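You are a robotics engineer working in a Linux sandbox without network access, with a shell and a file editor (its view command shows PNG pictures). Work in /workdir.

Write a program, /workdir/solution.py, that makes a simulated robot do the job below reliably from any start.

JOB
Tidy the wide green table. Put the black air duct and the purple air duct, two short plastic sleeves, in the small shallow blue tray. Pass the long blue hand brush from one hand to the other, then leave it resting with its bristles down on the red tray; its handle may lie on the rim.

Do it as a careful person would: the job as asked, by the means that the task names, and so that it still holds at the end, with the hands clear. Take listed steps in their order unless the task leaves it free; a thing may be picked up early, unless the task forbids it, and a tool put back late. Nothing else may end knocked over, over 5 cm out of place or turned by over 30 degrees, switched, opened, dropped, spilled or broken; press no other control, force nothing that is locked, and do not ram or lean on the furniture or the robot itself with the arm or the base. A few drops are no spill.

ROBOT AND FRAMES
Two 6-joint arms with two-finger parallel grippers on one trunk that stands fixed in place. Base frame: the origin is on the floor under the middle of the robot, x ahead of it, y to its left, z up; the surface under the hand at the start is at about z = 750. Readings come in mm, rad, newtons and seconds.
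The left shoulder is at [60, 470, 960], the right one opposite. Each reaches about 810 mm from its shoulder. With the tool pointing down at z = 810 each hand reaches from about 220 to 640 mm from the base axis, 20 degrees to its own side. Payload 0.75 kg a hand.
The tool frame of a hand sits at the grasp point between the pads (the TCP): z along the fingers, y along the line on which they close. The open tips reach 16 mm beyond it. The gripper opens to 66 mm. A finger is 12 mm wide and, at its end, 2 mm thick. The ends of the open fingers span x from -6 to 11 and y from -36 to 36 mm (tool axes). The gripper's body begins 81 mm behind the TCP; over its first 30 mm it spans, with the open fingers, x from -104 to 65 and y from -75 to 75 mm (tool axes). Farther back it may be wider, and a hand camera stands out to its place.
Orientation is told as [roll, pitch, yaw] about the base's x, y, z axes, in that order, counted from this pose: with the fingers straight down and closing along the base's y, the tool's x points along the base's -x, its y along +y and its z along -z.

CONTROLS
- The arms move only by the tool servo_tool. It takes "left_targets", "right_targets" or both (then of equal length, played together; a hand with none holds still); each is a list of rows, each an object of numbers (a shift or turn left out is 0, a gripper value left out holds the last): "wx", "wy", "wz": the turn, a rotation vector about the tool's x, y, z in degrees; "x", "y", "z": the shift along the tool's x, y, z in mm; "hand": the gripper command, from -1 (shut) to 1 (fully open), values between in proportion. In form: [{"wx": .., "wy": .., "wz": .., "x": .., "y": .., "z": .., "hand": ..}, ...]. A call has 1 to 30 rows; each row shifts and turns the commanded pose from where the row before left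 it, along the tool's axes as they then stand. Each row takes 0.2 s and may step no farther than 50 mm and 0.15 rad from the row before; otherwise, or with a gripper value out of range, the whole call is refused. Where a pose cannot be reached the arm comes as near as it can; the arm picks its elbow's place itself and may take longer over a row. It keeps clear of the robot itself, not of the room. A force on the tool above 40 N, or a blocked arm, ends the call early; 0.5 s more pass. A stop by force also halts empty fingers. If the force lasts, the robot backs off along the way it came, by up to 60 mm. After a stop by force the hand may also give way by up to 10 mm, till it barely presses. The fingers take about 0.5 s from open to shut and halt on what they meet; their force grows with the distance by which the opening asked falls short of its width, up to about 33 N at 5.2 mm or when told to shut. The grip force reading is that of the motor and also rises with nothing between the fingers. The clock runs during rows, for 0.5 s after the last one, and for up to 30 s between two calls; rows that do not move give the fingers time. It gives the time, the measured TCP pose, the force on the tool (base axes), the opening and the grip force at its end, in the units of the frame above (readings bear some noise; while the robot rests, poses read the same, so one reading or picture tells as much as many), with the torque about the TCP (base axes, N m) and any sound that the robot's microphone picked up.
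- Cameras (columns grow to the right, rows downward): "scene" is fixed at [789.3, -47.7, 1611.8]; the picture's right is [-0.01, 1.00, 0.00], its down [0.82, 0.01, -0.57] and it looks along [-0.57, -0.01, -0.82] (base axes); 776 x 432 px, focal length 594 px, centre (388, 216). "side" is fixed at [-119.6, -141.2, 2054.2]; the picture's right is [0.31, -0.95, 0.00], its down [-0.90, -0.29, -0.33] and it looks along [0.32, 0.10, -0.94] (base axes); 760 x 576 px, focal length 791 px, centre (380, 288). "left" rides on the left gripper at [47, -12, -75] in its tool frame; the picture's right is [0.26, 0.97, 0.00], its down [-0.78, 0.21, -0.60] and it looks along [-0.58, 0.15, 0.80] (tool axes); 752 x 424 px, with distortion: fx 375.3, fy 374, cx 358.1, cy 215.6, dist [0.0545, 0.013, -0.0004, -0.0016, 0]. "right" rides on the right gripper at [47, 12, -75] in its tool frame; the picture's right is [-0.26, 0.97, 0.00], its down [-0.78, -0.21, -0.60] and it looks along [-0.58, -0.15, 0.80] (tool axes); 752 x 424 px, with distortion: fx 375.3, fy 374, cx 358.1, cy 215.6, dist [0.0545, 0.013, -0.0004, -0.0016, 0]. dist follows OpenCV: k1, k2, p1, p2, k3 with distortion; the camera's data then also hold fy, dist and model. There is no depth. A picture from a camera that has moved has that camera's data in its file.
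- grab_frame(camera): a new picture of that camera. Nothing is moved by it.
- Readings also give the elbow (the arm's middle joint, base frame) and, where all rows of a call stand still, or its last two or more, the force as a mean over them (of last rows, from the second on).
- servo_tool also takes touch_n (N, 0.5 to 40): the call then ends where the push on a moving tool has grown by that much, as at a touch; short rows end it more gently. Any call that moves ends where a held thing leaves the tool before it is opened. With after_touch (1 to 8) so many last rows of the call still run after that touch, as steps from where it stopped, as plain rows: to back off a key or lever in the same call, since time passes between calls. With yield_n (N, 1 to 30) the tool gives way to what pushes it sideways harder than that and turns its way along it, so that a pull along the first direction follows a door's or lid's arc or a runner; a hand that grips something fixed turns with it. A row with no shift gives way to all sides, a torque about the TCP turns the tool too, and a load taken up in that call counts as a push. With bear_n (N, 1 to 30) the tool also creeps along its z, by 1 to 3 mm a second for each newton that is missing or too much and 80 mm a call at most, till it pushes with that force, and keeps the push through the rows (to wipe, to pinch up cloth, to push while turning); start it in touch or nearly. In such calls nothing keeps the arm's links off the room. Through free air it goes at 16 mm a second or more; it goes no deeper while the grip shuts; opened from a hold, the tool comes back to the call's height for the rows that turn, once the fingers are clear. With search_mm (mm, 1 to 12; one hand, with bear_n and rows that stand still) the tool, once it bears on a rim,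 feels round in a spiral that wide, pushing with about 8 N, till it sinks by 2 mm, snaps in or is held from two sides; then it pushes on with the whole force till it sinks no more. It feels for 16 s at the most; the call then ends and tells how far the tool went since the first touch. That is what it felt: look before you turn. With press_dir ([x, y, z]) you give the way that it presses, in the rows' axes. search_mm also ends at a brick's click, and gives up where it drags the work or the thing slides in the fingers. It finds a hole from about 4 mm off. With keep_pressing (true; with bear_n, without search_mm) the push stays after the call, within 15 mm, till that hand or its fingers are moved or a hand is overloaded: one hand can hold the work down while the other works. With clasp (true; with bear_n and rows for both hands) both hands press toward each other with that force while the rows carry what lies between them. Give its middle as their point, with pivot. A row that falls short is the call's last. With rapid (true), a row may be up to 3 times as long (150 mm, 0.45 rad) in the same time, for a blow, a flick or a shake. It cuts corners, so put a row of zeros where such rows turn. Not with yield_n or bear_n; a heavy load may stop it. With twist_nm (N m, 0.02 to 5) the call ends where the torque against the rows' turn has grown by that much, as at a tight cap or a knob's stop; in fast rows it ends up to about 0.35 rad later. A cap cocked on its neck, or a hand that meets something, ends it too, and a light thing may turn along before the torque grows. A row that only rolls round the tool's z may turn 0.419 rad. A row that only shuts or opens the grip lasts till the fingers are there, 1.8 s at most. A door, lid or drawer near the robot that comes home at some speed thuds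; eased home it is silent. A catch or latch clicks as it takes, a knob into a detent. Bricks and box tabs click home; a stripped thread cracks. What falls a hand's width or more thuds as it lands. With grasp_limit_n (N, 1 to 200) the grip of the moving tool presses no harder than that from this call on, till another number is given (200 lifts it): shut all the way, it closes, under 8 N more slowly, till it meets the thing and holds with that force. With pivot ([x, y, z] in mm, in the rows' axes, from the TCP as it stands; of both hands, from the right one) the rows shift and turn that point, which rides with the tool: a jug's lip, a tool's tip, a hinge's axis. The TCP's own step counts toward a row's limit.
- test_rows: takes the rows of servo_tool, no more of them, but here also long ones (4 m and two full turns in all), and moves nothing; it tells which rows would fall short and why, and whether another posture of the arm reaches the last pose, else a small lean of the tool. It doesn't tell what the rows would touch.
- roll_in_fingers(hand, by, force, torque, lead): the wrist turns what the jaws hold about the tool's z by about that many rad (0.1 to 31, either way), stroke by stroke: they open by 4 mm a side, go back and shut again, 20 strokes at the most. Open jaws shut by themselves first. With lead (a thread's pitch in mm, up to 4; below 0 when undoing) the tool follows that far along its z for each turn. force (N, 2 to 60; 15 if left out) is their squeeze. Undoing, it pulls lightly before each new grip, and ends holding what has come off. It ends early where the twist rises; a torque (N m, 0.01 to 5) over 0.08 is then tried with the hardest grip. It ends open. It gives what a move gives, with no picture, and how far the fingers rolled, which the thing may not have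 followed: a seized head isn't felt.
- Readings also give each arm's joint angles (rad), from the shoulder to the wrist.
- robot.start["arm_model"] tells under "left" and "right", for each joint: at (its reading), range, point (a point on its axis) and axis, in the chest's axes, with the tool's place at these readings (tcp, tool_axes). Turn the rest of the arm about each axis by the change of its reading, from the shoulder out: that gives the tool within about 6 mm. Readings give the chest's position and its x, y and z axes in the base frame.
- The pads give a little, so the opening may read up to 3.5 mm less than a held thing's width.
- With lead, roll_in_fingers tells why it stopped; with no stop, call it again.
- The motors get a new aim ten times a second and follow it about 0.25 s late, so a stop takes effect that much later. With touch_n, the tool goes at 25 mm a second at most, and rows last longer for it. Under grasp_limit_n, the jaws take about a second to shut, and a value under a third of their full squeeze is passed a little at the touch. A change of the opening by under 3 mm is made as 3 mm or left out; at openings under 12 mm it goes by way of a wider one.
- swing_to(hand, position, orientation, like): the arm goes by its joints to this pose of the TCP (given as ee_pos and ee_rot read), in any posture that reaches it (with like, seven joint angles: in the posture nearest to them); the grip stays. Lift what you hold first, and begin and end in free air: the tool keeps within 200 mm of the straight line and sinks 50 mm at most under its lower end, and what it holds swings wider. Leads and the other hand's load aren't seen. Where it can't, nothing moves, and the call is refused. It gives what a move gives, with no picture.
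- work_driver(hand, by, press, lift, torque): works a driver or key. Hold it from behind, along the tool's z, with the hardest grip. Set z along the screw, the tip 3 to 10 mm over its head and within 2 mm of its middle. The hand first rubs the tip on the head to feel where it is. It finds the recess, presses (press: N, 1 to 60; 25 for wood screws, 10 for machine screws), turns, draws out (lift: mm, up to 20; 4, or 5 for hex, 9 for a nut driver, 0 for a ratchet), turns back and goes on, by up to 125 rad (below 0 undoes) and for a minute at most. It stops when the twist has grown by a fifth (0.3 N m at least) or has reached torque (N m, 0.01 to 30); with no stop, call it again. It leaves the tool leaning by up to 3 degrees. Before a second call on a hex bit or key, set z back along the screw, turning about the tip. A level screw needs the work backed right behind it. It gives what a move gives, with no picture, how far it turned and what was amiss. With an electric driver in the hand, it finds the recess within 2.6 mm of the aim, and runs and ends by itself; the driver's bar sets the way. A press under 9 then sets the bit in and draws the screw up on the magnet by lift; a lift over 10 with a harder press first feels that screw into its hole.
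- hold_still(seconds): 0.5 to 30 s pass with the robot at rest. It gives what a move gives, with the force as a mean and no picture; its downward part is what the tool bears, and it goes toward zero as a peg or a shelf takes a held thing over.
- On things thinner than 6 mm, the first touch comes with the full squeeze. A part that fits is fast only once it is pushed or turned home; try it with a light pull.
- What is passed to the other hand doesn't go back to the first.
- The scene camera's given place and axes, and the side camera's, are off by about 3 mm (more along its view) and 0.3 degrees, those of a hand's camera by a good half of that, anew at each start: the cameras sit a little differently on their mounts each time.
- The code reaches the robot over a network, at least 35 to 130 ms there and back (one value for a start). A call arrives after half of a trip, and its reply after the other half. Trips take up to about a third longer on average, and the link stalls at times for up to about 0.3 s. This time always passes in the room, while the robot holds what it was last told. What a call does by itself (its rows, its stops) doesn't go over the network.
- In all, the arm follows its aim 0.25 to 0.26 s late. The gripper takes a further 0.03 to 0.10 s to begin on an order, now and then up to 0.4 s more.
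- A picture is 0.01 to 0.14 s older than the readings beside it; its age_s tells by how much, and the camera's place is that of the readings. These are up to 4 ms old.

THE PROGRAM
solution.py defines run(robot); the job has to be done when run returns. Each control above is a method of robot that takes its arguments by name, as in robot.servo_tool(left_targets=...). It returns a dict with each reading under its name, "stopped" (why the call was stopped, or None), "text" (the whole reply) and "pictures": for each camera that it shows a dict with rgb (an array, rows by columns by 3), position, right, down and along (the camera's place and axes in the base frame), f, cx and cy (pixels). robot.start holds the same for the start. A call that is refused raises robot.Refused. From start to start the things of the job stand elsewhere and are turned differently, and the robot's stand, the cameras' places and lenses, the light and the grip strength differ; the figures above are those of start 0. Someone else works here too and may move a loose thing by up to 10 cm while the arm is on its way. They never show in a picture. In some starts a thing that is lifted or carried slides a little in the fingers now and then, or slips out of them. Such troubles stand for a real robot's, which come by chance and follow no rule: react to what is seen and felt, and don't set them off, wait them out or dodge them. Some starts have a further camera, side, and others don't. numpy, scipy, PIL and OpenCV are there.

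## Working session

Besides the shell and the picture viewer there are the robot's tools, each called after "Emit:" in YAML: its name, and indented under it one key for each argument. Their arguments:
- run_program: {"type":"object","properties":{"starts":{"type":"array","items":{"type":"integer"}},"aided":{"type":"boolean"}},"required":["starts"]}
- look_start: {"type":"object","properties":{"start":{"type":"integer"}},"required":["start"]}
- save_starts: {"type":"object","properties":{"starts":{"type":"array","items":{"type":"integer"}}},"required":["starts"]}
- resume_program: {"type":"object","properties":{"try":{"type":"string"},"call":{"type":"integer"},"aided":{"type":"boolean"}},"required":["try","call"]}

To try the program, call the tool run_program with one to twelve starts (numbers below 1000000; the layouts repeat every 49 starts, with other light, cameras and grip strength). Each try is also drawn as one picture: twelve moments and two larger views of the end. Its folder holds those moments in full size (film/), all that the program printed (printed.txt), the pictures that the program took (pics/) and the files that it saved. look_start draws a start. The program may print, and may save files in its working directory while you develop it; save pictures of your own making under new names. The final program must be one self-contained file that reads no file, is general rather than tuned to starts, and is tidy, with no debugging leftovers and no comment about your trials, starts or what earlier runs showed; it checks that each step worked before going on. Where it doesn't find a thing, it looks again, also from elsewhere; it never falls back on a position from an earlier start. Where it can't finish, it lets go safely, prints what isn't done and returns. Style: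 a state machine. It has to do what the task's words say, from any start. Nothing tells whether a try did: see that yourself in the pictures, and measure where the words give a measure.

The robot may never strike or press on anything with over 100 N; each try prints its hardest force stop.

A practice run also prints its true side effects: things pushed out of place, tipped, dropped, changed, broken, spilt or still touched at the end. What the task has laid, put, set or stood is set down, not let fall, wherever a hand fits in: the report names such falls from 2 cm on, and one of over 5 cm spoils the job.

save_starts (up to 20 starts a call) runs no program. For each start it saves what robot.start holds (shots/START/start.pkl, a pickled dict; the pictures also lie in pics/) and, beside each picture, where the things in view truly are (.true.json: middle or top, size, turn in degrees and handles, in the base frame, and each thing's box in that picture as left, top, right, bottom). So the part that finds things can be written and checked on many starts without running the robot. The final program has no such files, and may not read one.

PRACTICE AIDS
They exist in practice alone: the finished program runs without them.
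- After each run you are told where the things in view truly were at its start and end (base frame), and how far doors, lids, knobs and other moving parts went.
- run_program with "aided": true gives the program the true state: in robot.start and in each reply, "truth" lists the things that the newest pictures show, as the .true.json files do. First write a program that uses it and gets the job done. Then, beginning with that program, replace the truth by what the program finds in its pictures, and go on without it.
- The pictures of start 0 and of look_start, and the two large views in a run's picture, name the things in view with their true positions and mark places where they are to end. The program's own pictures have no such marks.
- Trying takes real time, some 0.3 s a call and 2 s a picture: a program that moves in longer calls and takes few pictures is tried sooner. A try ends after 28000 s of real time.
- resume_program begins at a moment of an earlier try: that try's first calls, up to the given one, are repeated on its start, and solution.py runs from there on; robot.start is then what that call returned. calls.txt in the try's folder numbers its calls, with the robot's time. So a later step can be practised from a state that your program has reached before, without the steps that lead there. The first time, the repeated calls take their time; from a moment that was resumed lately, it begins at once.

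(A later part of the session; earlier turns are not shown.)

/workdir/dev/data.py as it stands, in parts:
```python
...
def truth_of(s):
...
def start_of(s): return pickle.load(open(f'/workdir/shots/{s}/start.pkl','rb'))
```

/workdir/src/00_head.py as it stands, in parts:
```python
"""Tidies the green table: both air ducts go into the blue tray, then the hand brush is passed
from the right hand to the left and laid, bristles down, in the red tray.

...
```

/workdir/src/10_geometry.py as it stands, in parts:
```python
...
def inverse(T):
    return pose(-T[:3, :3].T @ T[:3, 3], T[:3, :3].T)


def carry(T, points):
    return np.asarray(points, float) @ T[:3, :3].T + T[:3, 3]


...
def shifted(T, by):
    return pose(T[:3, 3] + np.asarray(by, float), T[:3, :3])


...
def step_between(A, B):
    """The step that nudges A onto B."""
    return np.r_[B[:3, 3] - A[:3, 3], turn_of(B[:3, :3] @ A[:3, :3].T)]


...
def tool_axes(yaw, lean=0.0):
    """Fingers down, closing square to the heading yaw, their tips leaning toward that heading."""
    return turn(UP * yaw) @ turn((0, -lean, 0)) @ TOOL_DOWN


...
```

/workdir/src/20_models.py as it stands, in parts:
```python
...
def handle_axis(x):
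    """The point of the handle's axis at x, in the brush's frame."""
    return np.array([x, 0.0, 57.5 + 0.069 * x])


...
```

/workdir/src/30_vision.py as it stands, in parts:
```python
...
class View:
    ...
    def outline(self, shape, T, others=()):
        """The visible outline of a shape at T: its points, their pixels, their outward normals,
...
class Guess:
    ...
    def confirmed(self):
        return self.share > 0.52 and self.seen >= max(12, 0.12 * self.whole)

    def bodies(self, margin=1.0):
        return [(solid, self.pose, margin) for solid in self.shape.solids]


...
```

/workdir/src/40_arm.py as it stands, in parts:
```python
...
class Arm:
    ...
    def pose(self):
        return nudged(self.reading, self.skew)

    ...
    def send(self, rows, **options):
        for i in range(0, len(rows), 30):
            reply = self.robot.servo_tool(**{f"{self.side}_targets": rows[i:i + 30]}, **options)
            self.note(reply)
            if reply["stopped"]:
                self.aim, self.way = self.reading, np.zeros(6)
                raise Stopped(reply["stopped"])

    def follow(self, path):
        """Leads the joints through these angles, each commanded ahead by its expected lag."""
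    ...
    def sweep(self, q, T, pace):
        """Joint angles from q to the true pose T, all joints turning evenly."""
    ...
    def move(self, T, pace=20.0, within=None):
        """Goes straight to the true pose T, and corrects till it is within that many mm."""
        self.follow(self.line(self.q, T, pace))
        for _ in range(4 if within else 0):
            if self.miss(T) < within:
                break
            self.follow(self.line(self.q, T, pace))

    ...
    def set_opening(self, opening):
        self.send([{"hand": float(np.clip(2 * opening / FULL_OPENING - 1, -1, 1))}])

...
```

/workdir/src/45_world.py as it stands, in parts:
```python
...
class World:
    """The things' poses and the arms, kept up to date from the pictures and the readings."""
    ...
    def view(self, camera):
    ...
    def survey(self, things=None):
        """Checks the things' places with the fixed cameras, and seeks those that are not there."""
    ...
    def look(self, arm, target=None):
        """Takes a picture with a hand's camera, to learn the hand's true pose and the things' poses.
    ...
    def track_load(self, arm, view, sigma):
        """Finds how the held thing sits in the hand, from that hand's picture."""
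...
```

```bash
cd /workdir; cat src/30_vision.py
```

```text
# ------------------------------------------------------------------ pictures

def ramp(x, low, high):
    return np.clip((x - low) / (high - low), 0.0, 1.0)


def colour_maps(rgb):
    """How surely each pixel has each colour of the job, from 0 to 1."""
    r, g, b = cv2.split(cv2.GaussianBlur(rgb, (0, 0), 0.7))
    total = r + g + b + 30
    green = (g - np.maximum(r, b)) / total
    table = green > 0.035
    light = np.median(total[table]) if table.mean() > 0.02 else 330.0
    maps = {
        "blue": ramp(np.minimum(b - g, 0.6 * (b - r)) / total, 0.04, 0.085),
        "red": ramp((r - np.maximum(g, b)) / total, 0.08, 0.17),
        "purple": ramp((np.minimum(r, b) - g) / total, 0.0, 0.05) * ramp((r - g) / total, 0.01, 0.05),
    }
    grey = ramp(np.maximum(np.abs(g - r), np.abs(g - b)) / total, 0.065, 0.035) * ramp(total / light, 1.6, 1.3)
    dark = ramp(total / light, 0.6, 0.42)
    plain = 1 - np.maximum.reduce(list(maps.values()))
    maps["black"] = np.maximum(grey, dark) * plain
    maps["white"] = ramp(green, 0.035, 0.015) * ramp(total / light, 1.25, 1.55) * plain
    return maps


def sample(image, pixels):
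    flat = pixels.reshape(-1, 2).astype(np.float32)
    parts = [cv2.remap(image, flat[None, i:i + 30000], None, cv2.INTER_LINEAR)[0]
             for i in range(0, len(flat), 30000)]
    return np.concatenate(parts).reshape(pixels.shape[:-1] + image.shape[2:])


def picture_pose(picture):
    axes = np.array([picture[k] for k in ("right", "down", "along")]).T
    return pose(picture["position"], Rotation.from_matrix(axes).as_matrix())


class View:
    """A picture, its camera's pose, and the bodies that stand in its way."""

    def __init__(self, picture):
        self.rgb = np.asarray(picture["rgb"], np.float32)
        self.maps = colour_maps(self.rgb)
        self.pose = picture_pose(picture)
        self.focal = np.array([picture["f"], picture.get("fy", picture["f"])])
        self.centre = np.array([picture["cx"], picture["cy"]]) - PIXEL_MIDDLE
        self.dist = picture.get("dist", np.zeros(5))
        self.size = np.array(self.rgb.shape[1::-1])
        self.fingers = []   # (solid, pose in the camera's frame, margin)
        self.riding = []    # the same, with what the fingers hold
        self.standing = []  # (solid, pose in the base frame, margin)

    def pixels(self, local):
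        """Where points of the camera's frame show; those behind it land far outside."""
        z = local[..., 2]
        x, y = np.clip(np.moveaxis(local[..., :2], -1, 0) / np.maximum(z, 1e-3), -3, 3)
        k1, k2, p1, p2, k3 = self.dist
        r2 = x * x + y * y
        gain = 1 + r2 * (k1 + r2 * (k2 + r2 * k3))
        u = x * gain + 2 * p1 * x * y + p2 * (r2 + 2 * x * x)
        v = y * gain + 2 * p2 * x * y + p1 * (r2 + 2 * y * y)
        return np.where(z[..., None] > 5, np.stack([u, v], -1) * self.focal + self.centre, -1e4)

    def project(self, points):
        return self.pixels(carry(inverse(self.pose), points))

    def inside(self, pixels, border=1.0):
        return ((pixels >= border) & (pixels <= self.size - 1 - border)).all(axis=-1)

    def blocked(self, points, others=()):
        """Which points lie behind the robot or behind the other bodies."""
        hidden = np.zeros(len(points), bool)
        bodies = [(s, self.pose @ T, m) for s, T, m in self.riding] + self.standing + list(others)
        for solid, T, margin in bodies:
            back = inverse(T)
            hidden |= solid.entry(carry(back, self.pose[:3, 3]), carry(back, points), margin) < 1
        return hidden

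    def outline(self, shape, T, others=()):
        """The visible outline of a shape at T: its points, their pixels, their outward normals,
        and how many points the whole outline has."""
        rows = shape.outline(carry(inverse(T), self.pose[:3, 3]))
        world = carry(T, rows[:, 0])
        at = self.project(world)
        keep = self.inside(at, 4)
        keep[keep] = ~self.blocked(world[keep], others)
        rows, world, at = rows[keep], world[keep], at[keep]
        along = unit(self.project(world + 0.2 * rows[:, 1] @ T[:3, :3].T) - at)
        out = self.project(world + 0.2 * rows[:, 2] @ T[:3, :3].T) - at
        normal = np.c_[along[:, 1], -along[:, 0]]
        return rows[:, 0], at, normal * np.sign((normal * out).sum(1))[:, None], len(keep)

    def edges(self, colour, at, normal, reach):
        """Seeks the colour's end along each normal: how far off it is, and how clear (0 to 1)."""
        span = 3 if reach < 8 else 5
        t = np.arange(-reach - span, reach + span + 1)
        spots = at[:, None] + t[None, :, None] * normal[:, None]
        line = sample(self.maps[colour], spots)
        total = np.cumsum(np.c_[np.zeros(len(at)), line], axis=1)
        k = np.arange(span, len(t) - span)
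        drop = (total[:, k] - total[:, k - span] - total[:, k + span + 1] + total[:, k + 1]) / span
        drop *= self.inside(spots[:, k - span]) & self.inside(spots[:, k + span])
        best = (drop * (1 - 0.3 * np.abs(t[k]) / reach)).argmax(axis=1)
        offset = t[k][best].astype(float)
        fine = np.arange(-3, 3.01, 0.5)
        mix = sample(self.rgb, at[:, None] + (offset[:, None] + fine)[..., None] * normal[:, None])
        inner, outer = mix[:, :2].mean(1), mix[:, -2:].mean(1)
        contrast = inner - outer
        share = ((mix - outer[:, None]) * contrast[:, None]).sum(2) / ((contrast ** 2).sum(1)[:, None] + 1)
        offset += np.clip(share, 0, 1).sum(1) * 0.5 - 3.25
        return offset, drop[np.arange(len(at)), best]


class Guess:
    """A shape with its supposed pose and how far that may be off (3 shifts, 3 turns)."""

    def __init__(self, shape, T, sigma):
        self.shape, self.pose, self.prior, self.sigma = shape, T, T, np.asarray(sigma, float)
        self.hiders = []    # further bodies that may stand in front of it
        self.whole = 0      # the points of its outline,
        self.in_view = 0    # those of them that could show,
        self.seen = 0       # and those that the picture confirms

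    @property
    def share(self):
        return self.seen / max(self.in_view, 1)

    def confirmed(self):
        return self.share > 0.52 and self.seen >= max(12, 0.12 * self.whole)

    def bodies(self, margin=1.0):
        return [(solid, self.pose, margin) for solid in self.shape.solids]


def fit(view, guesses, camera_sigma, reaches, camera_prior=None):
    """Moves the guesses and the view's camera till the outlines lie on the picture's edges."""
    prior = view.pose if camera_prior is None else camera_prior
    sigma = np.concatenate([camera_sigma] + [g.sigma for g in guesses])
    for reach in reaches:
        matches = []
        for g in guesses:
            others = g.hiders + [b for o in guesses if o is not g for b in o.bodies()]
            local, at, normal, g.whole = view.outline(g.shape, g.pose, others)
            g.seen, g.in_view = 0, len(at)
            if len(at):
                offset, clear = view.edges(g.shape.colour, at, normal, reach)
                good = clear > 0.3
                close = 1.5 + 0.5 * view.focal[0] / np.linalg.norm(carry(g.pose, local) - view.pose[:3, 3], axis=1)
                g.seen = int((good & (np.abs(offset) < close)).sum())
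                matches.append((g, local[good], (at + offset[:, None] * normal)[good], normal[good],
                                clear[good] * min(1.0, 40 / len(at))))
        for soft in (reach * 0.6, reach * 0.35, reach * 0.25):
            info = np.diag(sigma ** -2.0)
            pull = -info @ np.concatenate([step_between(prior, view.pose)]
                                          + [step_between(g.prior, g.pose) for g in guesses])
            for g, local, target, normal, weight in matches:
                world = carry(g.pose, local)
                at = view.project(world)
                miss = ((at - target) * normal).sum(1)
                slope = np.stack([((view.project(world + 0.1 * e) - at) * normal).sum(1) * 10
                                  for e in np.eye(3)], 1)
                J = np.zeros((len(world), len(sigma)))
                J[:, :6] = -np.c_[slope, np.cross(world - view.pose[:3, 3], slope)]
                k = 6 + 6 * guesses.index(g)
                J[:, k:k + 6] = np.c_[slope, np.cross(world - g.pose[:3, 3], slope)]
                w = weight / (1 + (miss / soft) ** 2) ** 2 / max(1.0, 0.25 * reach) ** 2
                info += J.T @ (J * w[:, None])
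                pull -= J.T @ (w * miss)
            step = np.linalg.solve(info, pull).reshape(-1, 6)
            view.pose = nudged(view.pose, step[0])
            for g, s in zip(guesses, step[1:]):
                g.pose = nudged(g.pose, s)


def match_scores(view, guess, poses):
    """How well the outline would part its colour from the rest, for each pose in the camera's frame."""
    local, _, normal, _ = view.outline(guess.shape, guess.pose, guess.hiders)
    if len(local) < 5:
        return np.zeros(len(poses))
    pick = np.linspace(0, len(local) - 1, min(len(local), 60)).astype(int)
    at = view.pixels(local[pick] @ poses[:, :3, :3].transpose(0, 2, 1) + poses[:, None, :3, 3])
    image, normal = view.maps[guess.shape.colour], normal[pick]
    drop = sum(sample(image, at - d * normal) - sample(image, at + d * normal) for d in (2, 5, 9)) / 3
    return (drop * view.inside(at, 5)).sum(1)


def align(view, guesses, widest):
    """Turns the view's camera, by up to the widest angle, to where the guesses match best."""
    while widest > 0.01:
        across, roll = np.linspace(-widest, widest, 17), np.linspace(-widest, widest, 5) * 0.6
        turns = np.stack(np.meshgrid(across, across, roll), -1).reshape(-1, 3)
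        changes = np.tile(np.eye(4), (len(turns), 1, 1))
        changes[:, :3, :3] = turn(turns)
        scores = -np.linalg.norm(turns, axis=1) / widest
        for g in guesses:
            trust = 0.5 if g.shape.colour == "black" else 1.0
            scores += trust * match_scores(view, g, changes @ inverse(view.pose) @ g.pose)
        view.pose = view.pose @ inverse(changes[scores.argmax()])
        widest /= 4


def jiggle(view, guess):
    """Moves a guess, within what it may be off, to where it matches best."""
    trials = np.random.default_rng(0).normal(size=(1200, 6))
    trials[0] = 0
    for scale in (1.0, 0.5, 0.25):
        steps = trials * guess.sigma * scale
        poses = np.tile(guess.pose, (len(steps), 1, 1))
        poses[:, :3, :3] = turn(steps[:, 3:]) @ guess.pose[:3, :3]
        poses[:, :3, 3] += steps[:, :3]
        scores = match_scores(view, guess, inverse(view.pose) @ poses) - 0.3 * scale ** 2 * (trials ** 2).sum(1)
        guess.pose = poses[scores.argmax()]


def search(view, thing, others, count=3):
    """The likeliest poses of a thing that stands anywhere on the table, each with its score."""
    cell = 5.0 if thing.period else 4.0
    xs, ys = np.arange(*WORK_AREA[:2], cell), np.arange(*WORK_AREA[2:], cell)
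    grid = np.stack(np.meshgrid(xs, ys, [TABLE_Z + thing.top], indexing="ij"), -1).reshape(-1, 3)
    at = view.project(grid)
    known = view.inside(at)
    known[known] = ~view.blocked(grid[known], others)
    wanted = unwanted = view.maps[thing.shape.colour]
    if thing.shape.colour == "black":  # other things have dark holes, too
        wanted = wanted - 2 * view.maps["purple"] - view.maps["white"]
        unwanted = unwanted + view.maps["white"]
    layers = np.array([sample(wanted, at) * known, sample(unwanted, at) * known, known], np.float32)
    half = int(max(np.linalg.norm(p, axis=1).max() for p in thing.plan) / cell) + 7
    size = [fft.next_fast_len(n + 2 * half, real=True) for n in (len(xs), len(ys))]
    layers = fft.rfft2(layers.reshape(3, len(xs), -1), size)
    yaws = np.arange(0, thing.period, math.pi / 26) if thing.period else np.zeros(1)
    scores = []
    for yaw in yaws:
        core = np.zeros((2 * half + 1,) * 2, np.uint8)
        for polygon in thing.plan:
            corners = half - (polygon @ turn(UP * yaw)[:2, :2].T)[:, ::-1] / cell
            cv2.fillConvexPoly(core, np.round(corners).astype(np.int32), 1)
        near, far = (cv2.dilate(core, cv2.getStructuringElement(cv2.MORPH_ELLIPSE, (n, n))) for n in (3, 11))
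        core, halo = (fft.rfft2(m.astype(np.float32) / np.float32(m.sum()), size) for m in (core, far - near))
        sums = fft.irfft2(np.array([layers[0] * core, layers[2] * core, layers[1] * halo, layers[2] * halo]), size)
        inner, inner_seen, outer, outer_seen = sums[:, half:half + len(xs), half:half + len(ys)]
        contrast = inner / (inner_seen + 0.03) - (outer + 0.03) / (outer_seen + 0.03)
        scores.append(np.sqrt(np.maximum(inner_seen, 0)) * contrast)
    scores, found = np.array(scores), []
    for _ in range(count):
        k, i, j = np.unravel_index(scores.argmax(), scores.shape)
        if scores[k, i, j] < 0.2:
            break
        found.append((standing(xs[i], ys[j], yaws[k]), scores[k, i, j]))
        alike = np.abs(wrap(yaws - yaws[k], thing.period or 1.0)) < 0.5
        scores[alike, max(i - 7, 0):i + 8, max(j - 7, 0):j + 8] = -1
    return found
```

```bash
cd /workdir; cat src/40_arm.py src/45_world.py; cat dev/head.py dev/data.py dev/t_survey.py dev/mont.py
```

```text
# ------------------------------------------------------------------ the arms

class Linkage:
    """One arm's kinematics: waist, shoulder, elbow and a wrist of three crossing axes."""

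    def __init__(self, model, chest):
        self.used = [i for i, (low, high) in enumerate(model["range"]) if high > low]
        at = np.array(model["at"])[self.used]
        self.limits = np.array(model["range"])[self.used]
        points = carry(chest, np.array(model["point"])[self.used])
        axes = unit(np.array(model["axis"])[self.used])
        self.shoulder = points[1]
        upper, fore = points[2] - points[1], points[4] - points[2]
        tool = carry(chest, model["tcp"]) - points[4]
        self.upper, self.fore, self.tool = (np.linalg.norm(v) for v in (upper, fore, tool))
        self.signs = np.sign([axes[0, 2], 1, 1, axes[3] @ fore, 1, axes[5] @ tool])
        ahead = heading(self.signs[0] * at[0])
        self.upper_rise = math.atan2(upper[2], upper @ ahead) + at[1]  # both with the joints at zero
        self.fore_rise = math.atan2(fore[2], fore @ ahead) + at[1] + at[2]
        self.rest_axes = turn((0, -math.pi / 2, 0)) @ TOOL_DOWN

    def joints(self, q):
        """Where the shoulder, the elbow and the wrist are."""
        ahead, rise, pitch = heading(self.signs[0] * q[0]), self.upper_rise - q[1], q[1] + q[2] - self.fore_rise
        elbow = self.shoulder + self.upper * (math.cos(rise) * ahead + math.sin(rise) * UP)
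        return self.shoulder, elbow, elbow + self.fore * (math.cos(pitch) * ahead - math.sin(pitch) * UP)

    def forward(self, q):
        a = q * self.signs
        forearm = Rotation.from_euler("ZY", [a[0], a[1] + a[2] - self.fore_rise])
        axes = (forearm * Rotation.from_euler("XYX", a[3:])).as_matrix()
        return pose(self.joints(q)[2] + self.tool * axes[:, 0], axes @ self.rest_axes)

    def stretch(self, T):
        """How far the wrist is from the shoulder with the tool at T."""
        return np.linalg.norm(T[:3, 3] - self.tool * T[:3, 2] - self.shoulder)

    def solve(self, T, near=None):
        """The joint angles for a pose: nearest to given ones, or else with the wrist bent down."""
        x, y, z = T[:3, 3] - self.tool * T[:3, 2] - self.shoulder
        span = min(self.stretch(T), self.upper + self.fore - 0.01)
        waist, rise = math.atan2(y, x), math.atan2(z, math.hypot(x, y))
        upper, fore = (math.acos(np.clip((a * a + span * span - b * b) / (2 * a * span), -1, 1))
                       for a, b in ((self.upper, self.fore), (self.fore, self.upper)))
        shoulder, pitch = self.upper_rise - rise - upper, fore - rise
        M = Rotation.from_euler("ZY", [waist, pitch]).as_matrix().T @ T[:3, :3] @ self.rest_axes.T
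        options = []
        for s in (1, -1):
            wrist = (math.atan2(s * M[1, 0], -s * M[2, 0]), s * math.acos(np.clip(M[0, 0], -1, 1)),
                     math.atan2(s * M[0, 1], s * M[0, 2]))
            q = np.array([waist, shoulder, pitch + self.fore_rise - shoulder, *wrist]) * self.signs
            options.append(q if near is None else near + wrap(q - near))
        return options[0] if near is None else min(options, key=lambda q: np.abs(q - near).sum())

    def reaches(self, T, near=None, spare=12.0):
        q = self.solve(T, near)
        within = (q > self.limits[:, 0] + 0.05).all() and (q < self.limits[:, 1] - 0.05).all()
        return within and self.stretch(T) < self.upper + self.fore - spare


def tool_pose(reply, side):
    return pose(reply[f"{side}_ee_pos"],
                Rotation.from_euler("xyz", reply[f"{side}_ee_rot"]).as_matrix() @ TOOL_DOWN)


class Stopped(Exception):
    """A move ended early: by a force, a blocked arm or a lost load."""


class Arm:
    """Moves one hand to true poses, allowing for its joints' friction and its readings' error."""

    def __init__(self, robot, side, note):
        start = robot.start
        self.robot, self.side, self.note = robot, side, note
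        self.link = Linkage(start["arm_model"][side], pose(start["chest position"]))
        self.update(start)
        self.camera = inverse(self.reading) @ picture_pose(start["pictures"][side])
        self.aim = self.reading              # the commanded pose
        self.way = np.zeros(6)               # which way each joint last went
        self.lag_up = np.array([3, 13, 4, 5, 7, 5]) / 1000    # how far each joint trails its command
        self.lag_down = np.array([-2, -20, -11, -3, -5, -6]) / 1000
        self.skew = np.zeros(6)              # the step from the read pose to the true one
        self.skew_known = False
        self.load, self.grip = None, None    # the held thing, and its pose in the tool frame

    def update(self, reply):
        self.reading = tool_pose(reply, self.side)
        self.q = self.link.solve(self.reading, np.array(reply[f"{self.side}_joint angles"])[self.link.used])
        self.opening = reply[f"{self.side}_grip_width"]
        self.force = np.array(reply[f"{self.side}_ft_force"])

    def see_at(self, reading):
        self.reading, self.q = reading, self.link.solve(reading, self.q)

    @property
    def pose(self):
        return nudged(self.reading, self.skew)

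    def as_read(self, T):
        return nudged(T, -self.skew)

    def reaches(self, T, spare=12.0):
        return self.link.reaches(self.as_read(T), spare=spare)

    def weight_factor(self, q):
        """The shoulder trails the more in lifting, the farther out the wrist is."""
        shoulder, _, wrist = self.link.joints(q)
        return np.array([1, (np.linalg.norm((wrist - shoulder)[:2]) / 400) ** 1.5, 1, 1, 1, 1])

    def send(self, rows, **options):
        for i in range(0, len(rows), 30):
            reply = self.robot.servo_tool(**{f"{self.side}_targets": rows[i:i + 30]}, **options)
            self.note(reply)
            if reply["stopped"]:
                self.aim, self.way = self.reading, np.zeros(6)
                raise Stopped(reply["stopped"])

    def follow(self, path):
        """Leads the joints through these angles, each commanded ahead by its expected lag."""
        last = self.q
        lag = self.link.solve(self.aim, last) - last
        rows, driven = [], np.zeros(6, bool)
        for q in path:
            going = np.abs(q - last) > 0.0012
            self.way = np.where(going, np.sign(q - last), self.way)
            lag = np.where(going, np.where(self.way > 0, self.lag_up, self.lag_down * self.weight_factor(q)), lag)
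            last = np.where(going, q, last)
            driven |= going
            aim = self.link.forward(q + lag)
            step = step_between(self.aim, aim)
            count = math.ceil(max(np.linalg.norm(step[:3]) / 48, np.linalg.norm(step[3:]) / 0.145, 0.1))
            for _ in range(count):
                local = (step.reshape(2, 3) / count) @ self.aim[:3, :3]
                values = [*local[0], *np.degrees(local[1])]
                rows.append(dict(zip(("x", "y", "z", "wx", "wy", "wz"), map(float, values))))
                self.aim = nudged(self.aim, step / count)
        self.send(rows)
        lag = self.link.solve(self.aim, self.q) - self.q
        self.lag_up = np.where(driven & (self.way > 0), np.clip(lag, -0.005, 0.03), self.lag_up)
        self.lag_down = np.where(driven & (self.way < 0),
                                 np.clip(lag / self.weight_factor(self.q), -0.045, 0.005), self.lag_down)

    def line(self, q, T, pace):
        """Joint angles along the straight line from q to the true pose T, about pace mm apart."""
        start = self.link.forward(q)
        step = step_between(start, self.as_read(T))
        count = math.ceil(max(np.linalg.norm(step[:3]), 260 * np.linalg.norm(step[3:]), 0.1) / pace)
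        path = []
        for k in range(1, count + 1):
            q = self.link.solve(nudged(start, step * k / count), q)
            path.append(q)
        return path

    def sweep(self, q, T, pace):
        """Joint angles from q to the true pose T, all joints turning evenly."""
        change = self.link.solve(self.as_read(T)) - q
        poses = [self.link.forward(q + change * t) for t in np.linspace(0, 1, 9)]
        steps = np.array([step_between(a, b) for a, b in zip(poses, poses[1:])])
        length = max(np.linalg.norm(steps[:, :3], axis=1).sum(), 260 * np.linalg.norm(steps[:, 3:], axis=1).sum())
        count = math.ceil(length / pace) + 1
        shares = np.r_[0.5, np.arange(1.5, count - 1), count - 1] / (count - 1) if count > 1 else [1.0]
        return [q + change * t for t in shares]

    def move(self, T, pace=20.0, within=None):
        """Goes straight to the true pose T, and corrects till it is within that many mm."""
        self.follow(self.line(self.q, T, pace))
        for _ in range(4 if within else 0):
            if self.miss(T) < within:
                break
            self.follow(self.line(self.q, T, pace))

    def miss(self, T):
        step = step_between(self.pose, T)
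        return max(np.linalg.norm(step[:3]), 100 * np.linalg.norm(step[3:]))

    def set_opening(self, opening):
        self.send([{"hand": float(np.clip(2 * opening / FULL_OPENING - 1, -1, 1))}])

    def bodies(self, margin):
        """The arm's and the hand's bodies, with their poses in the base frame."""
        shoulder, elbow, wrist = self.link.joints(self.q)
        links = [link_solid(shoulder - 90 * UP, shoulder - 50 * UP, 60), link_solid(shoulder, elbow, 28),
                 link_solid(elbow, wrist, 30)]
        return ([(s, np.eye(4), margin) for s in links]
                + [(s, self.pose @ T, margin) for s, T in hand_bodies(self.opening)])
# ------------------------------------------------------------------ what is known of the table

RIGID = np.full(6, 1e-4)


def on_table(thing, shift, angle):
    """How far a thing that stands on the table may be off."""
    return np.array([shift, shift, 0.3, 1e-3, 1e-3, angle if thing.period else 1e-4])


def distance(A, B):
    return np.linalg.norm(A[:2, 3] - B[:2, 3])


class World:
    """The things' poses and the arms, kept up to date from the pictures and the readings."""

    def __init__(self, robot):
        self.robot = robot
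        self.things = make_things()
        self.arms = {side: Arm(robot, side, self.note) for side in ("left", "right")}
        self.fixed = [c for c in ("scene", "side") if c in robot.start["pictures"]]
        self.camera_poses = {}

    def note(self, reply):
        for arm in self.arms.values():
            arm.update(reply)

    def holder(self, thing):
        return next((arm for arm in self.arms.values() if arm.load is thing), None)

    def resting(self):
        return [t for t in self.things.values() if t.pose is not None and not self.holder(t)]

    def in_the_way(self, thing):
        """The bodies of the other things that may hide this one."""
        return [(s, t.pose, 1.0) for t in self.resting() if t is not thing for s in t.obstacle]

    def view(self, camera):
        picture = self.robot.grab_frame(camera=camera)["pictures"][camera]
        view = View(picture)
        view.standing = [(PLATFORM, np.eye(4), 0.0)]
        for arm in self.arms.values():
            load = arm.load.shape.solids if arm.load else []
            if arm.side == camera:
                arm.see_at(view.pose @ inverse(arm.camera))
                view.pose = arm.pose @ arm.camera
                back = inverse(arm.camera)
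                view.fingers = [(s, back @ T, 1.5) for s, T in hand_bodies(arm.opening, with_palm=False)]
                view.riding = view.fingers + [(s, back @ arm.grip, 2.0) for s in load]
            else:
                view.standing += arm.bodies(4.0) + [(s, arm.pose @ arm.grip, 4.0) for s in load]
        view.pose = self.camera_poses.get(camera, view.pose)
        return view

    def refine(self, view, thing, T, reaches):
        """Fits one thing to a picture, from the pose T on."""
        guess = Guess(thing.shape, T, on_table(thing, 12.0, 0.12))
        guess.hiders = self.in_the_way(thing)
        jiggle(view, guess)
        fit(view, [guess], RIGID, reaches)
        return guess

    def seek(self, view, thing):
        """Seeks a thing all over a picture: its pose and how surely it is there, or None."""
        best = None
        for T, score in search(view, thing, self.in_the_way(thing)):
            guess = self.refine(view, thing, T, (10, 6, 4, 3))
            merit = score * guess.share
            if guess.confirmed() and merit > 0.3 and (best is None or merit > best[1]):
                best = guess.pose, merit
        return best

    def survey(self, things=None):
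        """Checks the things' places with the fixed cameras, and seeks those that are not there."""
        views = {camera: self.view(camera) for camera in self.fixed}
        for thing in things or list(self.things.values()):
            if self.holder(thing):
                continue
            if thing.pose is not None:
                checks = [self.refine(view, thing, thing.pose, (5, 3, 3)) for view in views.values()]
                there = [g for g in checks if g.confirmed()]
                if there:
                    best = max(there, key=lambda g: g.seen)
                    if distance(best.pose, thing.pose) > 10:
                        thing.pose = best.pose
                    continue
                if all(g.in_view < 0.4 * g.whole for g in checks):
                    continue
            found = [s for s in (self.seek(view, thing) for view in views.values()) if s]
            thing.pose = max(found, key=lambda s: s[1])[0] if found else None
        for camera, view in views.items():
            guesses = [Guess(t.shape, t.pose, on_table(t, 1.5, 0.01)) for t in self.resting()]
            align(view, guesses, 0.015)
            fit(view, guesses, [4, 4, 4, 0.005, 0.005, 0.005], (6, 4, 3))
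            if sum(g.confirmed() for g in guesses) >= 2:
                self.camera_poses[camera] = view.pose

    def look(self, arm, target=None):
        """Takes a picture with a hand's camera, to learn the hand's true pose and the things' poses.

        Returns the view, and whether the target was seen.
        """
        view = self.view(arm.side)
        expected = view.pose
        widest, sigma = (0.05, [4] * 3 + [0.02] * 3) if arm.skew_known else (0.17, [9] * 3 + [0.05] * 3)
        guesses = {t: Guess(t.shape, t.pose, on_table(t, 3.0, 0.02)) for t in self.resting()}
        align(view, list(guesses.values()), widest)
        fit(view, list(guesses.values()), sigma, (16, 12, 8, 5, 3))
        seen = {t: g for t, g in guesses.items() if g.confirmed()}
        if not seen:
            view.pose = expected
        if target is not None and target not in seen:
            found = self.seek(view, target)
            if found:
                seen[target] = Guess(target.shape, found[0], on_table(target, 6.0, 0.05))
        if seen:
            fit(view, list(seen.values()), sigma, (4, 3, 3), expected)
            arm.skew = step_between(arm.reading, view.pose @ inverse(arm.camera))
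            arm.skew_known = True
            for thing, guess in seen.items():
                thing.pose = guess.pose
        self.debug(view, list(seen.values()), arm)  # DEV
        return view, target in seen

    def track_load(self, arm, view, sigma):
        """Finds how the held thing sits in the hand, from that hand's picture."""
        riding, view.riding = view.riding, view.fingers
        hand = view.pose @ inverse(arm.camera)
        guess = Guess(arm.load.shape, hand @ arm.grip, sigma)
        jiggle(view, guess)
        fit(view, [guess], RIGID, (16, 10, 6, 4, 3))
        self.debug(view, [guess], arm, "load")  # DEV
        view.riding = riding
        if guess.confirmed():
            arm.grip = inverse(hand) @ guess.pose
        return guess.confirmed()
import time, pickle, sys, glob
for f in sorted(glob.glob('/workdir/src/[0-4]*.py')): exec(compile(open(f).read(),f,'exec'))
np.set_printoptions(precision=2,suppress=True,linewidth=170)
sys.path.insert(0,'/workdir/dev')
from mont import mont
def draw(v,gs,scale=1):
    im=cv2.resize(v.rgb[:,:,::-1].astype(np.uint8),None,fx=scale,fy=scale,interpolation=cv2.INTER_CUBIC)
    for g in gs:
        l,at,n,_=v.outline(g.shape,g.pose,[b for o in gs if o is not g for b in o.bodies()])
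        for p in at: cv2.circle(im,tuple(np.round(((p+.5)*scale-.5)*8).astype(int).tolist()),6,(0,255,255),-1,cv2.LINE_AA,3)
    return im
import json, glob, pickle, numpy as np
def truth_of(s):
    th={}
    for f in glob.glob(f'/workdir/shots/{s}/pics/*.true.json'):
        for t in json.load(open(f))['things']:
            th.setdefault((t['name'],tuple(t['centre'])),t)
    out={'ducts':[]}
    for (n,c),t in th.items():
        if n=='hand brush': out['brush']=t
        elif n=='blue tray': out['blue']=t
        elif n=='red reject tray': out['red']=t
        elif n=='air duct' and t['tilt']==0 and c[0]<515: out['ducts'].append(t)
    return out
def start_of(s): return pickle.load(open(f'/workdir/shots/{s}/start.pkl','rb'))
exec(open('/workdir/dev/head.py').read())
from data import *
World.debug=lambda *a:None
class R:
    def grab_frame(self,camera): return self.start
for s in range(int(sys.argv[1]),int(sys.argv[2])):
    t=truth_of(s); line=f'{s}'; show=False
    for cams in (['scene'],['scene','side']):
        r=R(); r.start=start_of(s); w=World(r); w.fixed=cams; t0=time.time(); w.survey(); line+=' |'
        for n,th in w.things.items():
            tr=t['ducts'] if 'duct' in n else [t[n.split()[0]]]
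            if th.pose is None: line+=' NONE'; show=True; continue
            e=min(np.linalg.norm(th.pose[:2,3]-x['centre'][:2]) for x in tr)
            a=np.degrees(wrap(yaw_of(th.pose)-np.radians(tr[0]['yaw'])-np.pi,th.period)) if th.period else 0
            line+=f' {e:.0f}/{a:.0f}'; show|=e>12 or abs(a)>3
        line+=f' {time.time()-t0:.1f}s'
    if show: print(line,flush=True)
import sys, cv2, numpy as np
def mont(files, out, cols=2, crop=None, scale=1.0, labels=None):
    ims=[]
    for i,f in enumerate(files):
        im=cv2.imread(f) if isinstance(f,str) else f
        if crop: im=im[crop[1]:crop[3],crop[0]:crop[2]]
        im=cv2.resize(im,None,fx=scale,fy=scale,interpolation=cv2.INTER_CUBIC if scale>1 else cv2.INTER_AREA)
        lab=labels[i] if labels else (f[-32:] if isinstance(f,str) else str(i))
        cv2.putText(im,lab,(4,14),0,0.45,(0,255,255),1)
        ims.append(im)
    h=max(i.shape[0] for i in ims); w=max(i.shape[1] for i in ims)
    rows=(len(ims)+cols-1)//cols
    M=np.zeros((rows*h,cols*w,3),np.uint8)
    for i,im in enumerate(ims):
        M[i//cols*h:i//cols*h+im.shape[0], i%cols*w:i%cols*w+im.shape[1]]=im
    cv2.imwrite(out,M)
if __name__=='__main__':
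    mont(sys.argv[4:],sys.argv[1],int(sys.argv[2]),scale=float(sys.argv[3]))
```

View /workdir/start0/pics/000_scene.png

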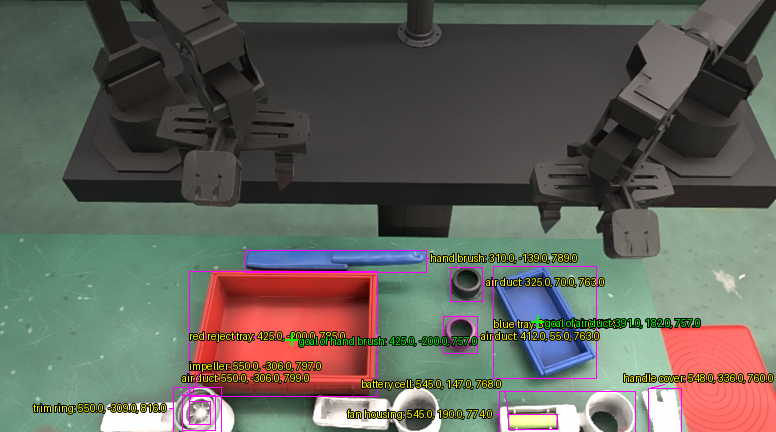

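View /workdir/start0/pics/000_side.png

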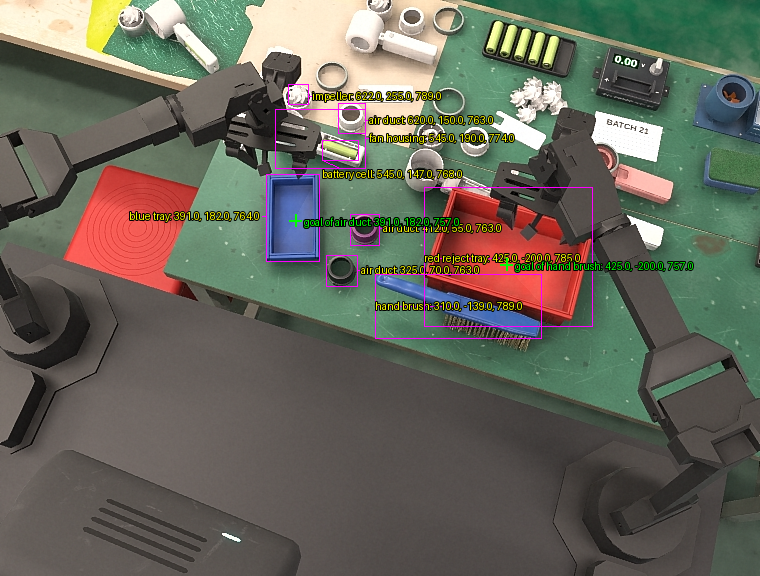

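```bash
cd /workdir; cat solution.py; cat dev/table.py; python3 - <<'E'
import sys; sys.path.insert(0,'dev')
from data import *
for s in range(49):
    t=truth_of(s)
    b=t['brush']; r=t['red']; bl=t['blue']
    print(s,'brush',[round(x) for x in b['centre'][:2]],round(b['yaw']),'red',[round(x) for x in r['centre'][:2]],round(r['yaw']),'blue',[round(x) for x in bl['centre'][:2]],round(bl['yaw']),'ducts',[[round(x) for x in d['centre'][:2]] for d in t['ducts']], list(start_of(s)['pictures']))
E
```

```text
import math, time, pickle
import numpy as np, cv2
from scipy.spatial.transform import Rotation as Rot, Slerp
DOWN=np.diag([-1.,1.,-1.])
def rot_of(rpy): return Rot.from_euler('xyz',rpy).as_matrix()@DOWN
def rpy_of(R): return Rot.from_matrix(R@DOWN).as_euler('xyz')
def tool(yaw=0,lean=0,side=0):
    return Rot.from_euler('ZYX',[yaw,-lean,side],degrees=True).as_matrix()@DOWN
def rows_between(p,R,p1,R1,step=30,turn=0.12,hand=None):
    rv=Rot.from_matrix(R.T@R1).as_rotvec()
    n=max(1,int(math.ceil(max(np.linalg.norm(p1-p)/step,np.linalg.norm(rv)/turn))))
    rows=[];Rk=R
    for k in range(n):
        d=Rk.T@((p1-p)/n); w=np.degrees(rv/n)
        r=dict(x=d[0],y=d[1],z=d[2],wx=w[0],wy=w[1],wz=w[2])
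        if hand is not None: r['hand']=hand
        rows.append({k:float(v) for k,v in r.items()}); Rk=Rk@Rot.from_rotvec(rv/n).as_matrix()
    return rows
def run(robot):
    s=robot.start
    cmd={h:(np.array(s[h+'_ee_pos']),rot_of(s[h+'_ee_rot'])) for h in('left','right')}
    log=[];pics=[]
    def go(h,p,R,hand=None,pic=False,step=30,tail=0,**kw):
        p=np.array(p,float)
        rows=rows_between(*cmd[h],p,R,hand=hand,step=step)+[{}]*tail
        while rows:
            r=robot.servo_tool(**{h+'_targets':rows[:30]},**kw); rows=rows[30:]
        cmd[h]=(p,R)
        log.append((h,p,R,r,step))
        if pic: pics.append((h,r,robot.grab_frame(camera=h)))
        return r
    def wait(h,t):
        r=robot.hold_still(seconds=t); log.append((h,*cmd[h],r,0))
    rng=np.random.default_rng(0)
    for h,sg in (('left',1),('right',-1)):
        c=np.array([380,sg*200,950.])
        go(h,c,tool(0)); wait(h,1); wait(h,3)
        for dz in (-40,-45,-50,-55,-60,-55,-50,-45,-40,-35,-30,-25,-20): go(h,c+[0,0,dz],tool(0))
        wait(h,2)
        for dx in (3,6,9,12,9,6,3,0,-3): go(h,c+[dx,0,-20],tool(0))
        for k in range(14):
            go(h,c+rng.uniform(-70,70,3),tool(-sg*45+rng.uniform(-40,40),rng.uniform(-10,30),rng.uniform(-10,10)),step=[10,30,45][k%3])
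            if k%4==0: wait(h,1)
        go(h,[330,sg*300,1000],tool(0))
    go('right',[400,-150,1000],tool(170,0),pic=True)
    go('right',[370,-150,900],tool(170,0),pic=True)
    go('right',[370,-100,860],tool(170,-5),pic=True)
    go('right',[370,-60,880],tool(150,10),pic=True)
    go('right',[330,-300,1000],tool(90,0))
    go('left',[280,50,950],tool(-90,0),pic=True)
    go('left',[300,40,880],tool(-90,20),pic=True)
    go('left',[305,10,870],tool(-90,40),pic=True)
    go('left',[240,0,880],tool(-45,20),pic=True)
    go('left',[240,0,850],tool(-30,10),pic=True)
    go('left',[290,-50,900],tool(-90,0),pic=True)
    go('left',[250,-60,880],tool(-30,10),pic=True)
    pickle.dump((log,pics),open('log.pkl','wb'))
import json, glob, pickle, os
for s in sorted(int(d) for d in os.listdir('shots')):
    th={}
    for f in glob.glob(f'shots/{s}/pics/*.true.json'):
        for t in json.load(open(f))['things']:
            th[(t['name'],tuple(t['centre']))]=t
    st=pickle.load(open(f'shots/{s}/start.pkl','rb'))
    out=[]
    for (n,c),t in th.items():
        if n in('hand brush','blue tray','red reject tray') or (n=='air duct' and c[0]<520):
            out.append(f"{n[:6]} {[int(v) for v in c]} y{t['yaw']:.0f} t{t['tilt']}"+(f" h{[int(v) for v in t['handles'][0]]}" if 'handles' in t else '')+(f" {t['size']}" if s<3 else ''))
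    print(s, 'side' in st['pictures'], ' | '.join(out))
0 brush [310, -139] -90 red [425, -200] -90 blue [391, 182] 20 ducts [[325, 70], [412, 55]] ['scene', 'right', 'left', 'side']
1 brush [241, -251] -83 red [375, -200] -90 blue [292, 187] -88 ducts [[285, 51], [401, 182]] ['scene', 'right', 'left', 'side']
2 brush [281, -312] 90 red [425, -250] -90 blue [398, 219] -103 ducts [[401, 81], [383, -22]] ['scene', 'right', 'left', 'side']
3 brush [247, -195] 85 red [375, -200] -90 blue [358, 197] -4 ducts [[285, 62], [384, 0]] ['scene', 'right', 'left', 'side']
4 brush [277, -348] 87 red [425, -250] -90 blue [337, 260] -171 ducts [[269, 145], [440, 51]] ['scene', 'right', 'left', 'side']
5 brush [317, -207] -103 red [475, -300] -90 blue [429, 209] 0 ducts [[345, 121], [479, 77]] ['scene', 'right', 'left', 'side']
6 brush [310, -189] -90 red [425, -250] -90 blue [353, 207] -130 ducts [[267, 63], [390, -2]] ['scene', 'right', 'left', 'side']
7 brush [301, -128] -86 red [475, -200] -90 blue [456, 197] 172 ducts [[479, 91], [476, 2]] ['scene', 'right', 'left', 'side']
8 brush [347, -189] 87 red [475, -200] -90 blue [433, 273] -55 ducts [[307, 63], [508, 39]] ['scene', 'right', 'left', 'side']
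9 brush [266, -191] -78 red [425, -250] -90 blue [360, 272] 0 ducts [[321, 138], [438, -68]] ['scene', 'right', 'left', 'side']
10 brush [278, -181] 100 red [425, -200] -90 blue [393, 269] -79 ducts [[266, 201], [394, 3]] ['scene', 'right', 'left', 'side']
11 brush [264, -277] 79 red [425, -200] -90 blue [395, 291] 59 ducts [[263, -33], [401, 54]] ['scene', 'right', 'left', 'side']
12 brush [310, -189] -90 red [425, -250] -90 blue [363, 167] -66 ducts [[328, -8], [439, -67]] ['scene', 'right', 'left', 'side']
13 brush [313, -143] -95 red [475, -200] -90 blue [396, 265] 81 ducts [[486, 128], [505, 9]] ['scene', 'right', 'left', 'side']
14 brush [260, -139] -90 red [375, -200] -90 blue [301, 257] 19 ducts [[360, 146], [339, 34]] ['scene', 'right', 'left', 'side']
15 brush [223, -248] 81 red [375, -200] -90 blue [338, 261] 108 ducts [[244, 69], [361, 108]] ['scene', 'right', 'left', 'side']
16 brush [325, -134] -88 red [475, -200] -90 blue [426, 205] 97 ducts [[309, 189], [433, 21]] ['scene', 'right', 'left', 'side']
17 brush [267, -244] 96 red [425, -200] -90 blue [340, 215] 23 ducts [[266, 59], [441, 60]] ['scene', 'right', 'left', 'side']
18 brush [286, -151] -98 red [425, -200] -90 blue [328, 220] -169 ducts [[342, 52], [420, 63]] ['scene', 'right', 'left', 'side']
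19 brush [275, -262] -87 red [425, -250] -90 blue [386, 233] 179 ducts [[347, 0], [454, -5]] ['scene', 'right', 'left', 'side']
20 brush [274, -66] -90 red [425, -200] -90 blue [293, 241] 1 ducts [[333, 138], [439, -19]] ['scene', 'right', 'left', 'side']
21 brush [310, -189] -90 red [425, -250] -90 blue [338, 242] -66 ducts [[344, 72], [424, 44]] ['scene', 'right', 'left', 'side']
22 brush [237, -374] 98 red [375, -250] -90 blue [380, 180] -90 ducts [[281, 163], [237, -7]] ['scene', 'right', 'left', 'side']
23 brush [355, -126] -84 red [525, -150] -90 blue [485, 274] -86 ducts [[393, 99], [480, 36]] ['scene', 'right', 'left', 'side']
24 brush [227, -109] -90 red [375, -200] -90 blue [327, 292] -33 ducts [[373, 114], [376, -15]] ['scene', 'right', 'left', 'side']
25 brush [260, -89] -90 red [375, -150] -90 blue [380, 280] -90 ducts [[268, 261], [279, 140]] ['scene', 'right', 'left', 'side']
26 brush [228, -227] -88 red [375, -250] -90 blue [276, 180] -72 ducts [[292, 30], [396, 141]] ['scene', 'right', 'left', 'side']
27 brush [265, -263] 78 red [425, -200] -90 blue [304, 260] -29 ducts [[323, -1], [440, 17]] ['scene', 'right', 'left', 'side']
28 brush [308, -177] 94 red [475, -200] -90 blue [355, 215] 170 ducts [[395, 77], [472, -23]] ['scene', 'right', 'left', 'side']
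29 brush [218, -36] -80 red [375, -200] -90 blue [287, 308] -13 ducts [[240, 163], [420, 90]] ['scene', 'right', 'left', 'side']
30 brush [316, -95] -77 red [475, -200] -90 blue [457, 232] -168 ducts [[434, 122], [476, 4]] ['scene', 'right', 'left', 'side']
31 brush [230, -259] -95 red [375, -250] -90 blue [291, 233] -159 ducts [[235, 83], [362, -30]] ['scene', 'right', 'left', 'side']
32 brush [212, -273] 86 red [375, -250] -90 blue [323, 171] -172 ducts [[284, 70], [327, -65]] ['scene', 'right', 'left', 'side']
33 brush [310, -139] -90 red [425, -200] -90 blue [408, 174] -84 ducts [[301, 75], [429, 10]] ['scene', 'right', 'left', 'side']
34 brush [246, -156] -85 red [375, -200] -90 blue [322, 248] 158 ducts [[219, 107], [352, 104]] ['scene', 'right', 'left', 'side']
35 brush [230, -68] -91 red [375, -200] -90 blue [366, 197] 108 ducts [[243, 242], [337, 10]] ['scene', 'right', 'left', 'side']
36 brush [242, -170] -86 red [375, -200] -90 blue [355, 307] -98 ducts [[283, 81], [370, 174]] ['scene', 'right', 'left', 'side']
37 brush [234, -175] -98 red [375, -200] -90 blue [338, 235] 36 ducts [[308, 103], [314, 22]] ['scene', 'right', 'left', 'side']
38 brush [339, -319] 83 red [475, -300] -90 blue [399, 139] 176 ducts [[329, 4], [431, -17]] ['scene', 'right', 'left', 'side']
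39 brush [293, -190] -92 red [425, -250] -90 blue [300, 242] -74 ducts [[256, 39], [404, -10]] ['scene', 'right', 'left', 'side']
40 brush [210, -139] -90 red [325, -200] -90 blue [335, 211] 90 ducts [[216, 78], [361, 73]] ['scene', 'right', 'left', 'side']
41 brush [217, -96] -82 red [375, -150] -90 blue [374, 357] 83 ducts [[236, 244], [380, 86]] ['scene', 'right', 'left', 'side']
42 brush [268, -270] 95 red [425, -200] -90 blue [377, 227] 148 ducts [[455, 76], [341, -6]] ['scene', 'right', 'left', 'side']
43 brush [282, -89] -99 red [425, -200] -90 blue [390, 266] 57 ducts [[391, 100], [474, 69]] ['scene', 'right', 'left', 'side']
44 brush [252, -318] 94 red [425, -250] -90 blue [305, 212] -48 ducts [[289, 57], [465, 98]] ['scene', 'right', 'left', 'side']
45 brush [310, -89] -90 red [425, -150] -90 blue [327, 303] -15 ducts [[280, 159], [400, 69]] ['scene', 'right', 'left', 'side']
46 brush [275, -111] -97 red [425, -150] -90 blue [298, 304] -57 ducts [[329, 118], [446, 122]] ['scene', 'right', 'left', 'side']
47 brush [235, -285] 96 red [375, -200] -90 blue [353, 264] -91 ducts [[241, 174], [347, 30]] ['scene', 'right', 'left', 'side']
48 brush [313, -105] -87 red [475, -200] -90 blue [383, 289] 154 ducts [[397, 61], [475, 72]] ['scene', 'right', 'left', 'side']
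```

```bash
cd /workdir; cat > build.py <<'E'
"""build.py [final] [extra files...]: joins src/*.py into solution.py"""
import sys, glob, re
args=sys.argv[1:]; final='final' in args; extra=[a for a in args if a!='final']
parts=[open(f).read().rstrip('\n') for f in sorted(glob.glob('/workdir/src/*.py'))]
if not final: parts+= [open(f).read().rstrip('\n') for f in ['/workdir/dev/hooks.py']+extra]
text='\n\n\n'.join(parts)+'\n'
if final: text=''.join(l for l in text.splitlines(True) if not l.rstrip().endswith('# DEV'))
compile(text,'solution.py','exec')
open('/workdir/solution.py','w').write(text)
print(len(text.splitlines()),'lines', 'final' if final else 'dev')
E
cat > dev/hooks.py <<'E'
import pickle as _pickle, time as _time
np.set_printoptions(precision=1, suppress=True, linewidth=170)
DEV = dict(n=0, truth=None, calls=0, t=0.0, noside=False)
class Logged:
    def __init__(self, robot):
        self._r = robot; self.start = robot.start; self.Refused = robot.Refused
        DEV['truth'] = robot.start.get('truth')
        if DEV['noside']: self.start['pictures'].pop('side', None)
    def __getattr__(self, name):
        f = getattr(self._r, name)
        def call(**kw):
            r = f(**kw); DEV['calls'] += 1
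            if r.get('truth'): DEV['truth'] = r['truth']
            if 'time_s' in r: DEV['t'] = r['time_s']
            if r.get('stopped'): log('STOP', name, r['stopped'], '|', r['text'][:300].replace('\n', ' / '))
            return r
        return call
def log(*a): print(f"[{DEV['calls']:3d} {DEV['t']:5.1f}]", *a, flush=True)
def true_of(name, T):
    tr = DEV['truth']
    if not tr: return None
    if isinstance(tr, dict): tr = tr.get('things', [])
    key = {'brush': 'hand brush', 'red tray': 'red reject tray', 'blue tray': 'blue tray'}.get(name, 'air duct')
    c = [t for t in tr if t['name'] == key and 'centre' in t]
    return min(c, key=lambda t: np.linalg.norm(np.array(t['centre']) - T[:3, 3])) if c else None
def tell(name, T):
    h = {'brush': 39, 'red tray': 35, 'blue tray': 14}.get(name, 13)
    c = carry(T, (0, 0, h)); e = np.degrees(Rotation.from_matrix(T[:3, :3]).as_euler('xyz'))
    s = f"{name} {c} rpy{e}"
    t = true_of(name, T)
    if t: s += f" err{c - t['centre']} yaw {t['yaw']} tilt {t['tilt']}"
    return s
def _debug(self, view, guesses, arm=None, tag=''):
    DEV['n'] += 1
    im = view.rgb[:, :, ::-1].astype(np.uint8).copy()
    names = []
    for g in guesses:
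        name = next((t.name for t in self.things.values() if t.shape is g.shape), '?')
        _, at, _, _ = view.outline(g.shape, g.pose, g.hiders + [b for o in guesses if o is not g for b in o.bodies()])
        for p in at: cv2.circle(im, tuple(np.round(p * 8).astype(int).tolist()), 10, (0, 255, 255) if g.confirmed() else (0, 0, 255), -1, cv2.LINE_AA, 3)
        names.append(f"     {tell(name, g.pose)} {g.seen}/{g.in_view}/{g.whole}")
    cv2.imwrite(f"dbg_{DEV['n']:03d}.jpg", im, [cv2.IMWRITE_JPEG_QUALITY, 80])
    log(f"pic {DEV['n']} {tag}", *([arm.side, 'at', arm.pose[:3, 3], 'skew', arm.skew[:3], np.degrees(arm.skew[3:])] if arm else []))
    for n in names: print(n)
World.debug = _debug
_run = run
def run(robot): _run(Logged(robot))
E
cat > /tmp/exp1.py <<'E'
def run(robot):
    robot=Logged(robot)
    w=World(robot); w.survey()
    for t in w.things.values(): log(tell(t.name,t.pose))
    R,L=w.arms['right'],w.arms['left']; b=w.things['brush']
    L.follow(L.sweep(L.q,pose((330,330,1000),tool_axes(-0.5)),40))
    def mv(T,**k):
        R.move(T,**k); s=step_between(R.pose,T); log('miss',s[:3],np.degrees(s[3:]),'lag',R.lag_up*1000,R.lag_down*1000,'F',R.force)
    for x,lean in ((32,-20),(100,-40),(65,-40),(125,-40)):
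        ax=tool_axes(math.pi,math.radians(lean))
        G=pose(handle_axis(x)-ax@(4.5,0,4),ax)
        far=b.pose@G@pose((20,0,-110))
        R.follow(R.sweep(R.q,far,40)); s=step_between(R.pose,far); log('miss',s[:3],np.degrees(s[3:]))
        w.look(R,b); R.set_opening(40)
        mv(b.pose@G@pose((0,0,-42))); w.look(R,b)
        mv(b.pose@G@pose((0,0,-30)),pace=10); 
        mv(b.pose@G,pace=10,within=2.5); w.look(R,b)
        R.set_opening(0); R.send([{}]); log('opening',R.opening, robot.hold_still(seconds=0.5)['right_finger_force'])
        R.load,R.grip=b,inverse(R.pose)@b.pose; T0=R.pose
        mv(shifted(T0,(0,0,70)),pace=10)
        for k in range(2):
            v,_=w.look(R); w.track_load(R,v,[4,1,4,.05,.1,.05]); log('opening',R.opening)
            robot.hold_still(seconds=3)
        mv(shifted(T0,(0,0,-2)),pace=8); R.set_opening(36); R.load=None
        mv(R.pose@pose((0,0,-80)),pace=10); w.look(R,b)
E
cat > src/90_run.py <<'E'
def run(robot):
    pass
E
python3 build.py /tmp/exp1.py
```

```text
939 lines dev
```

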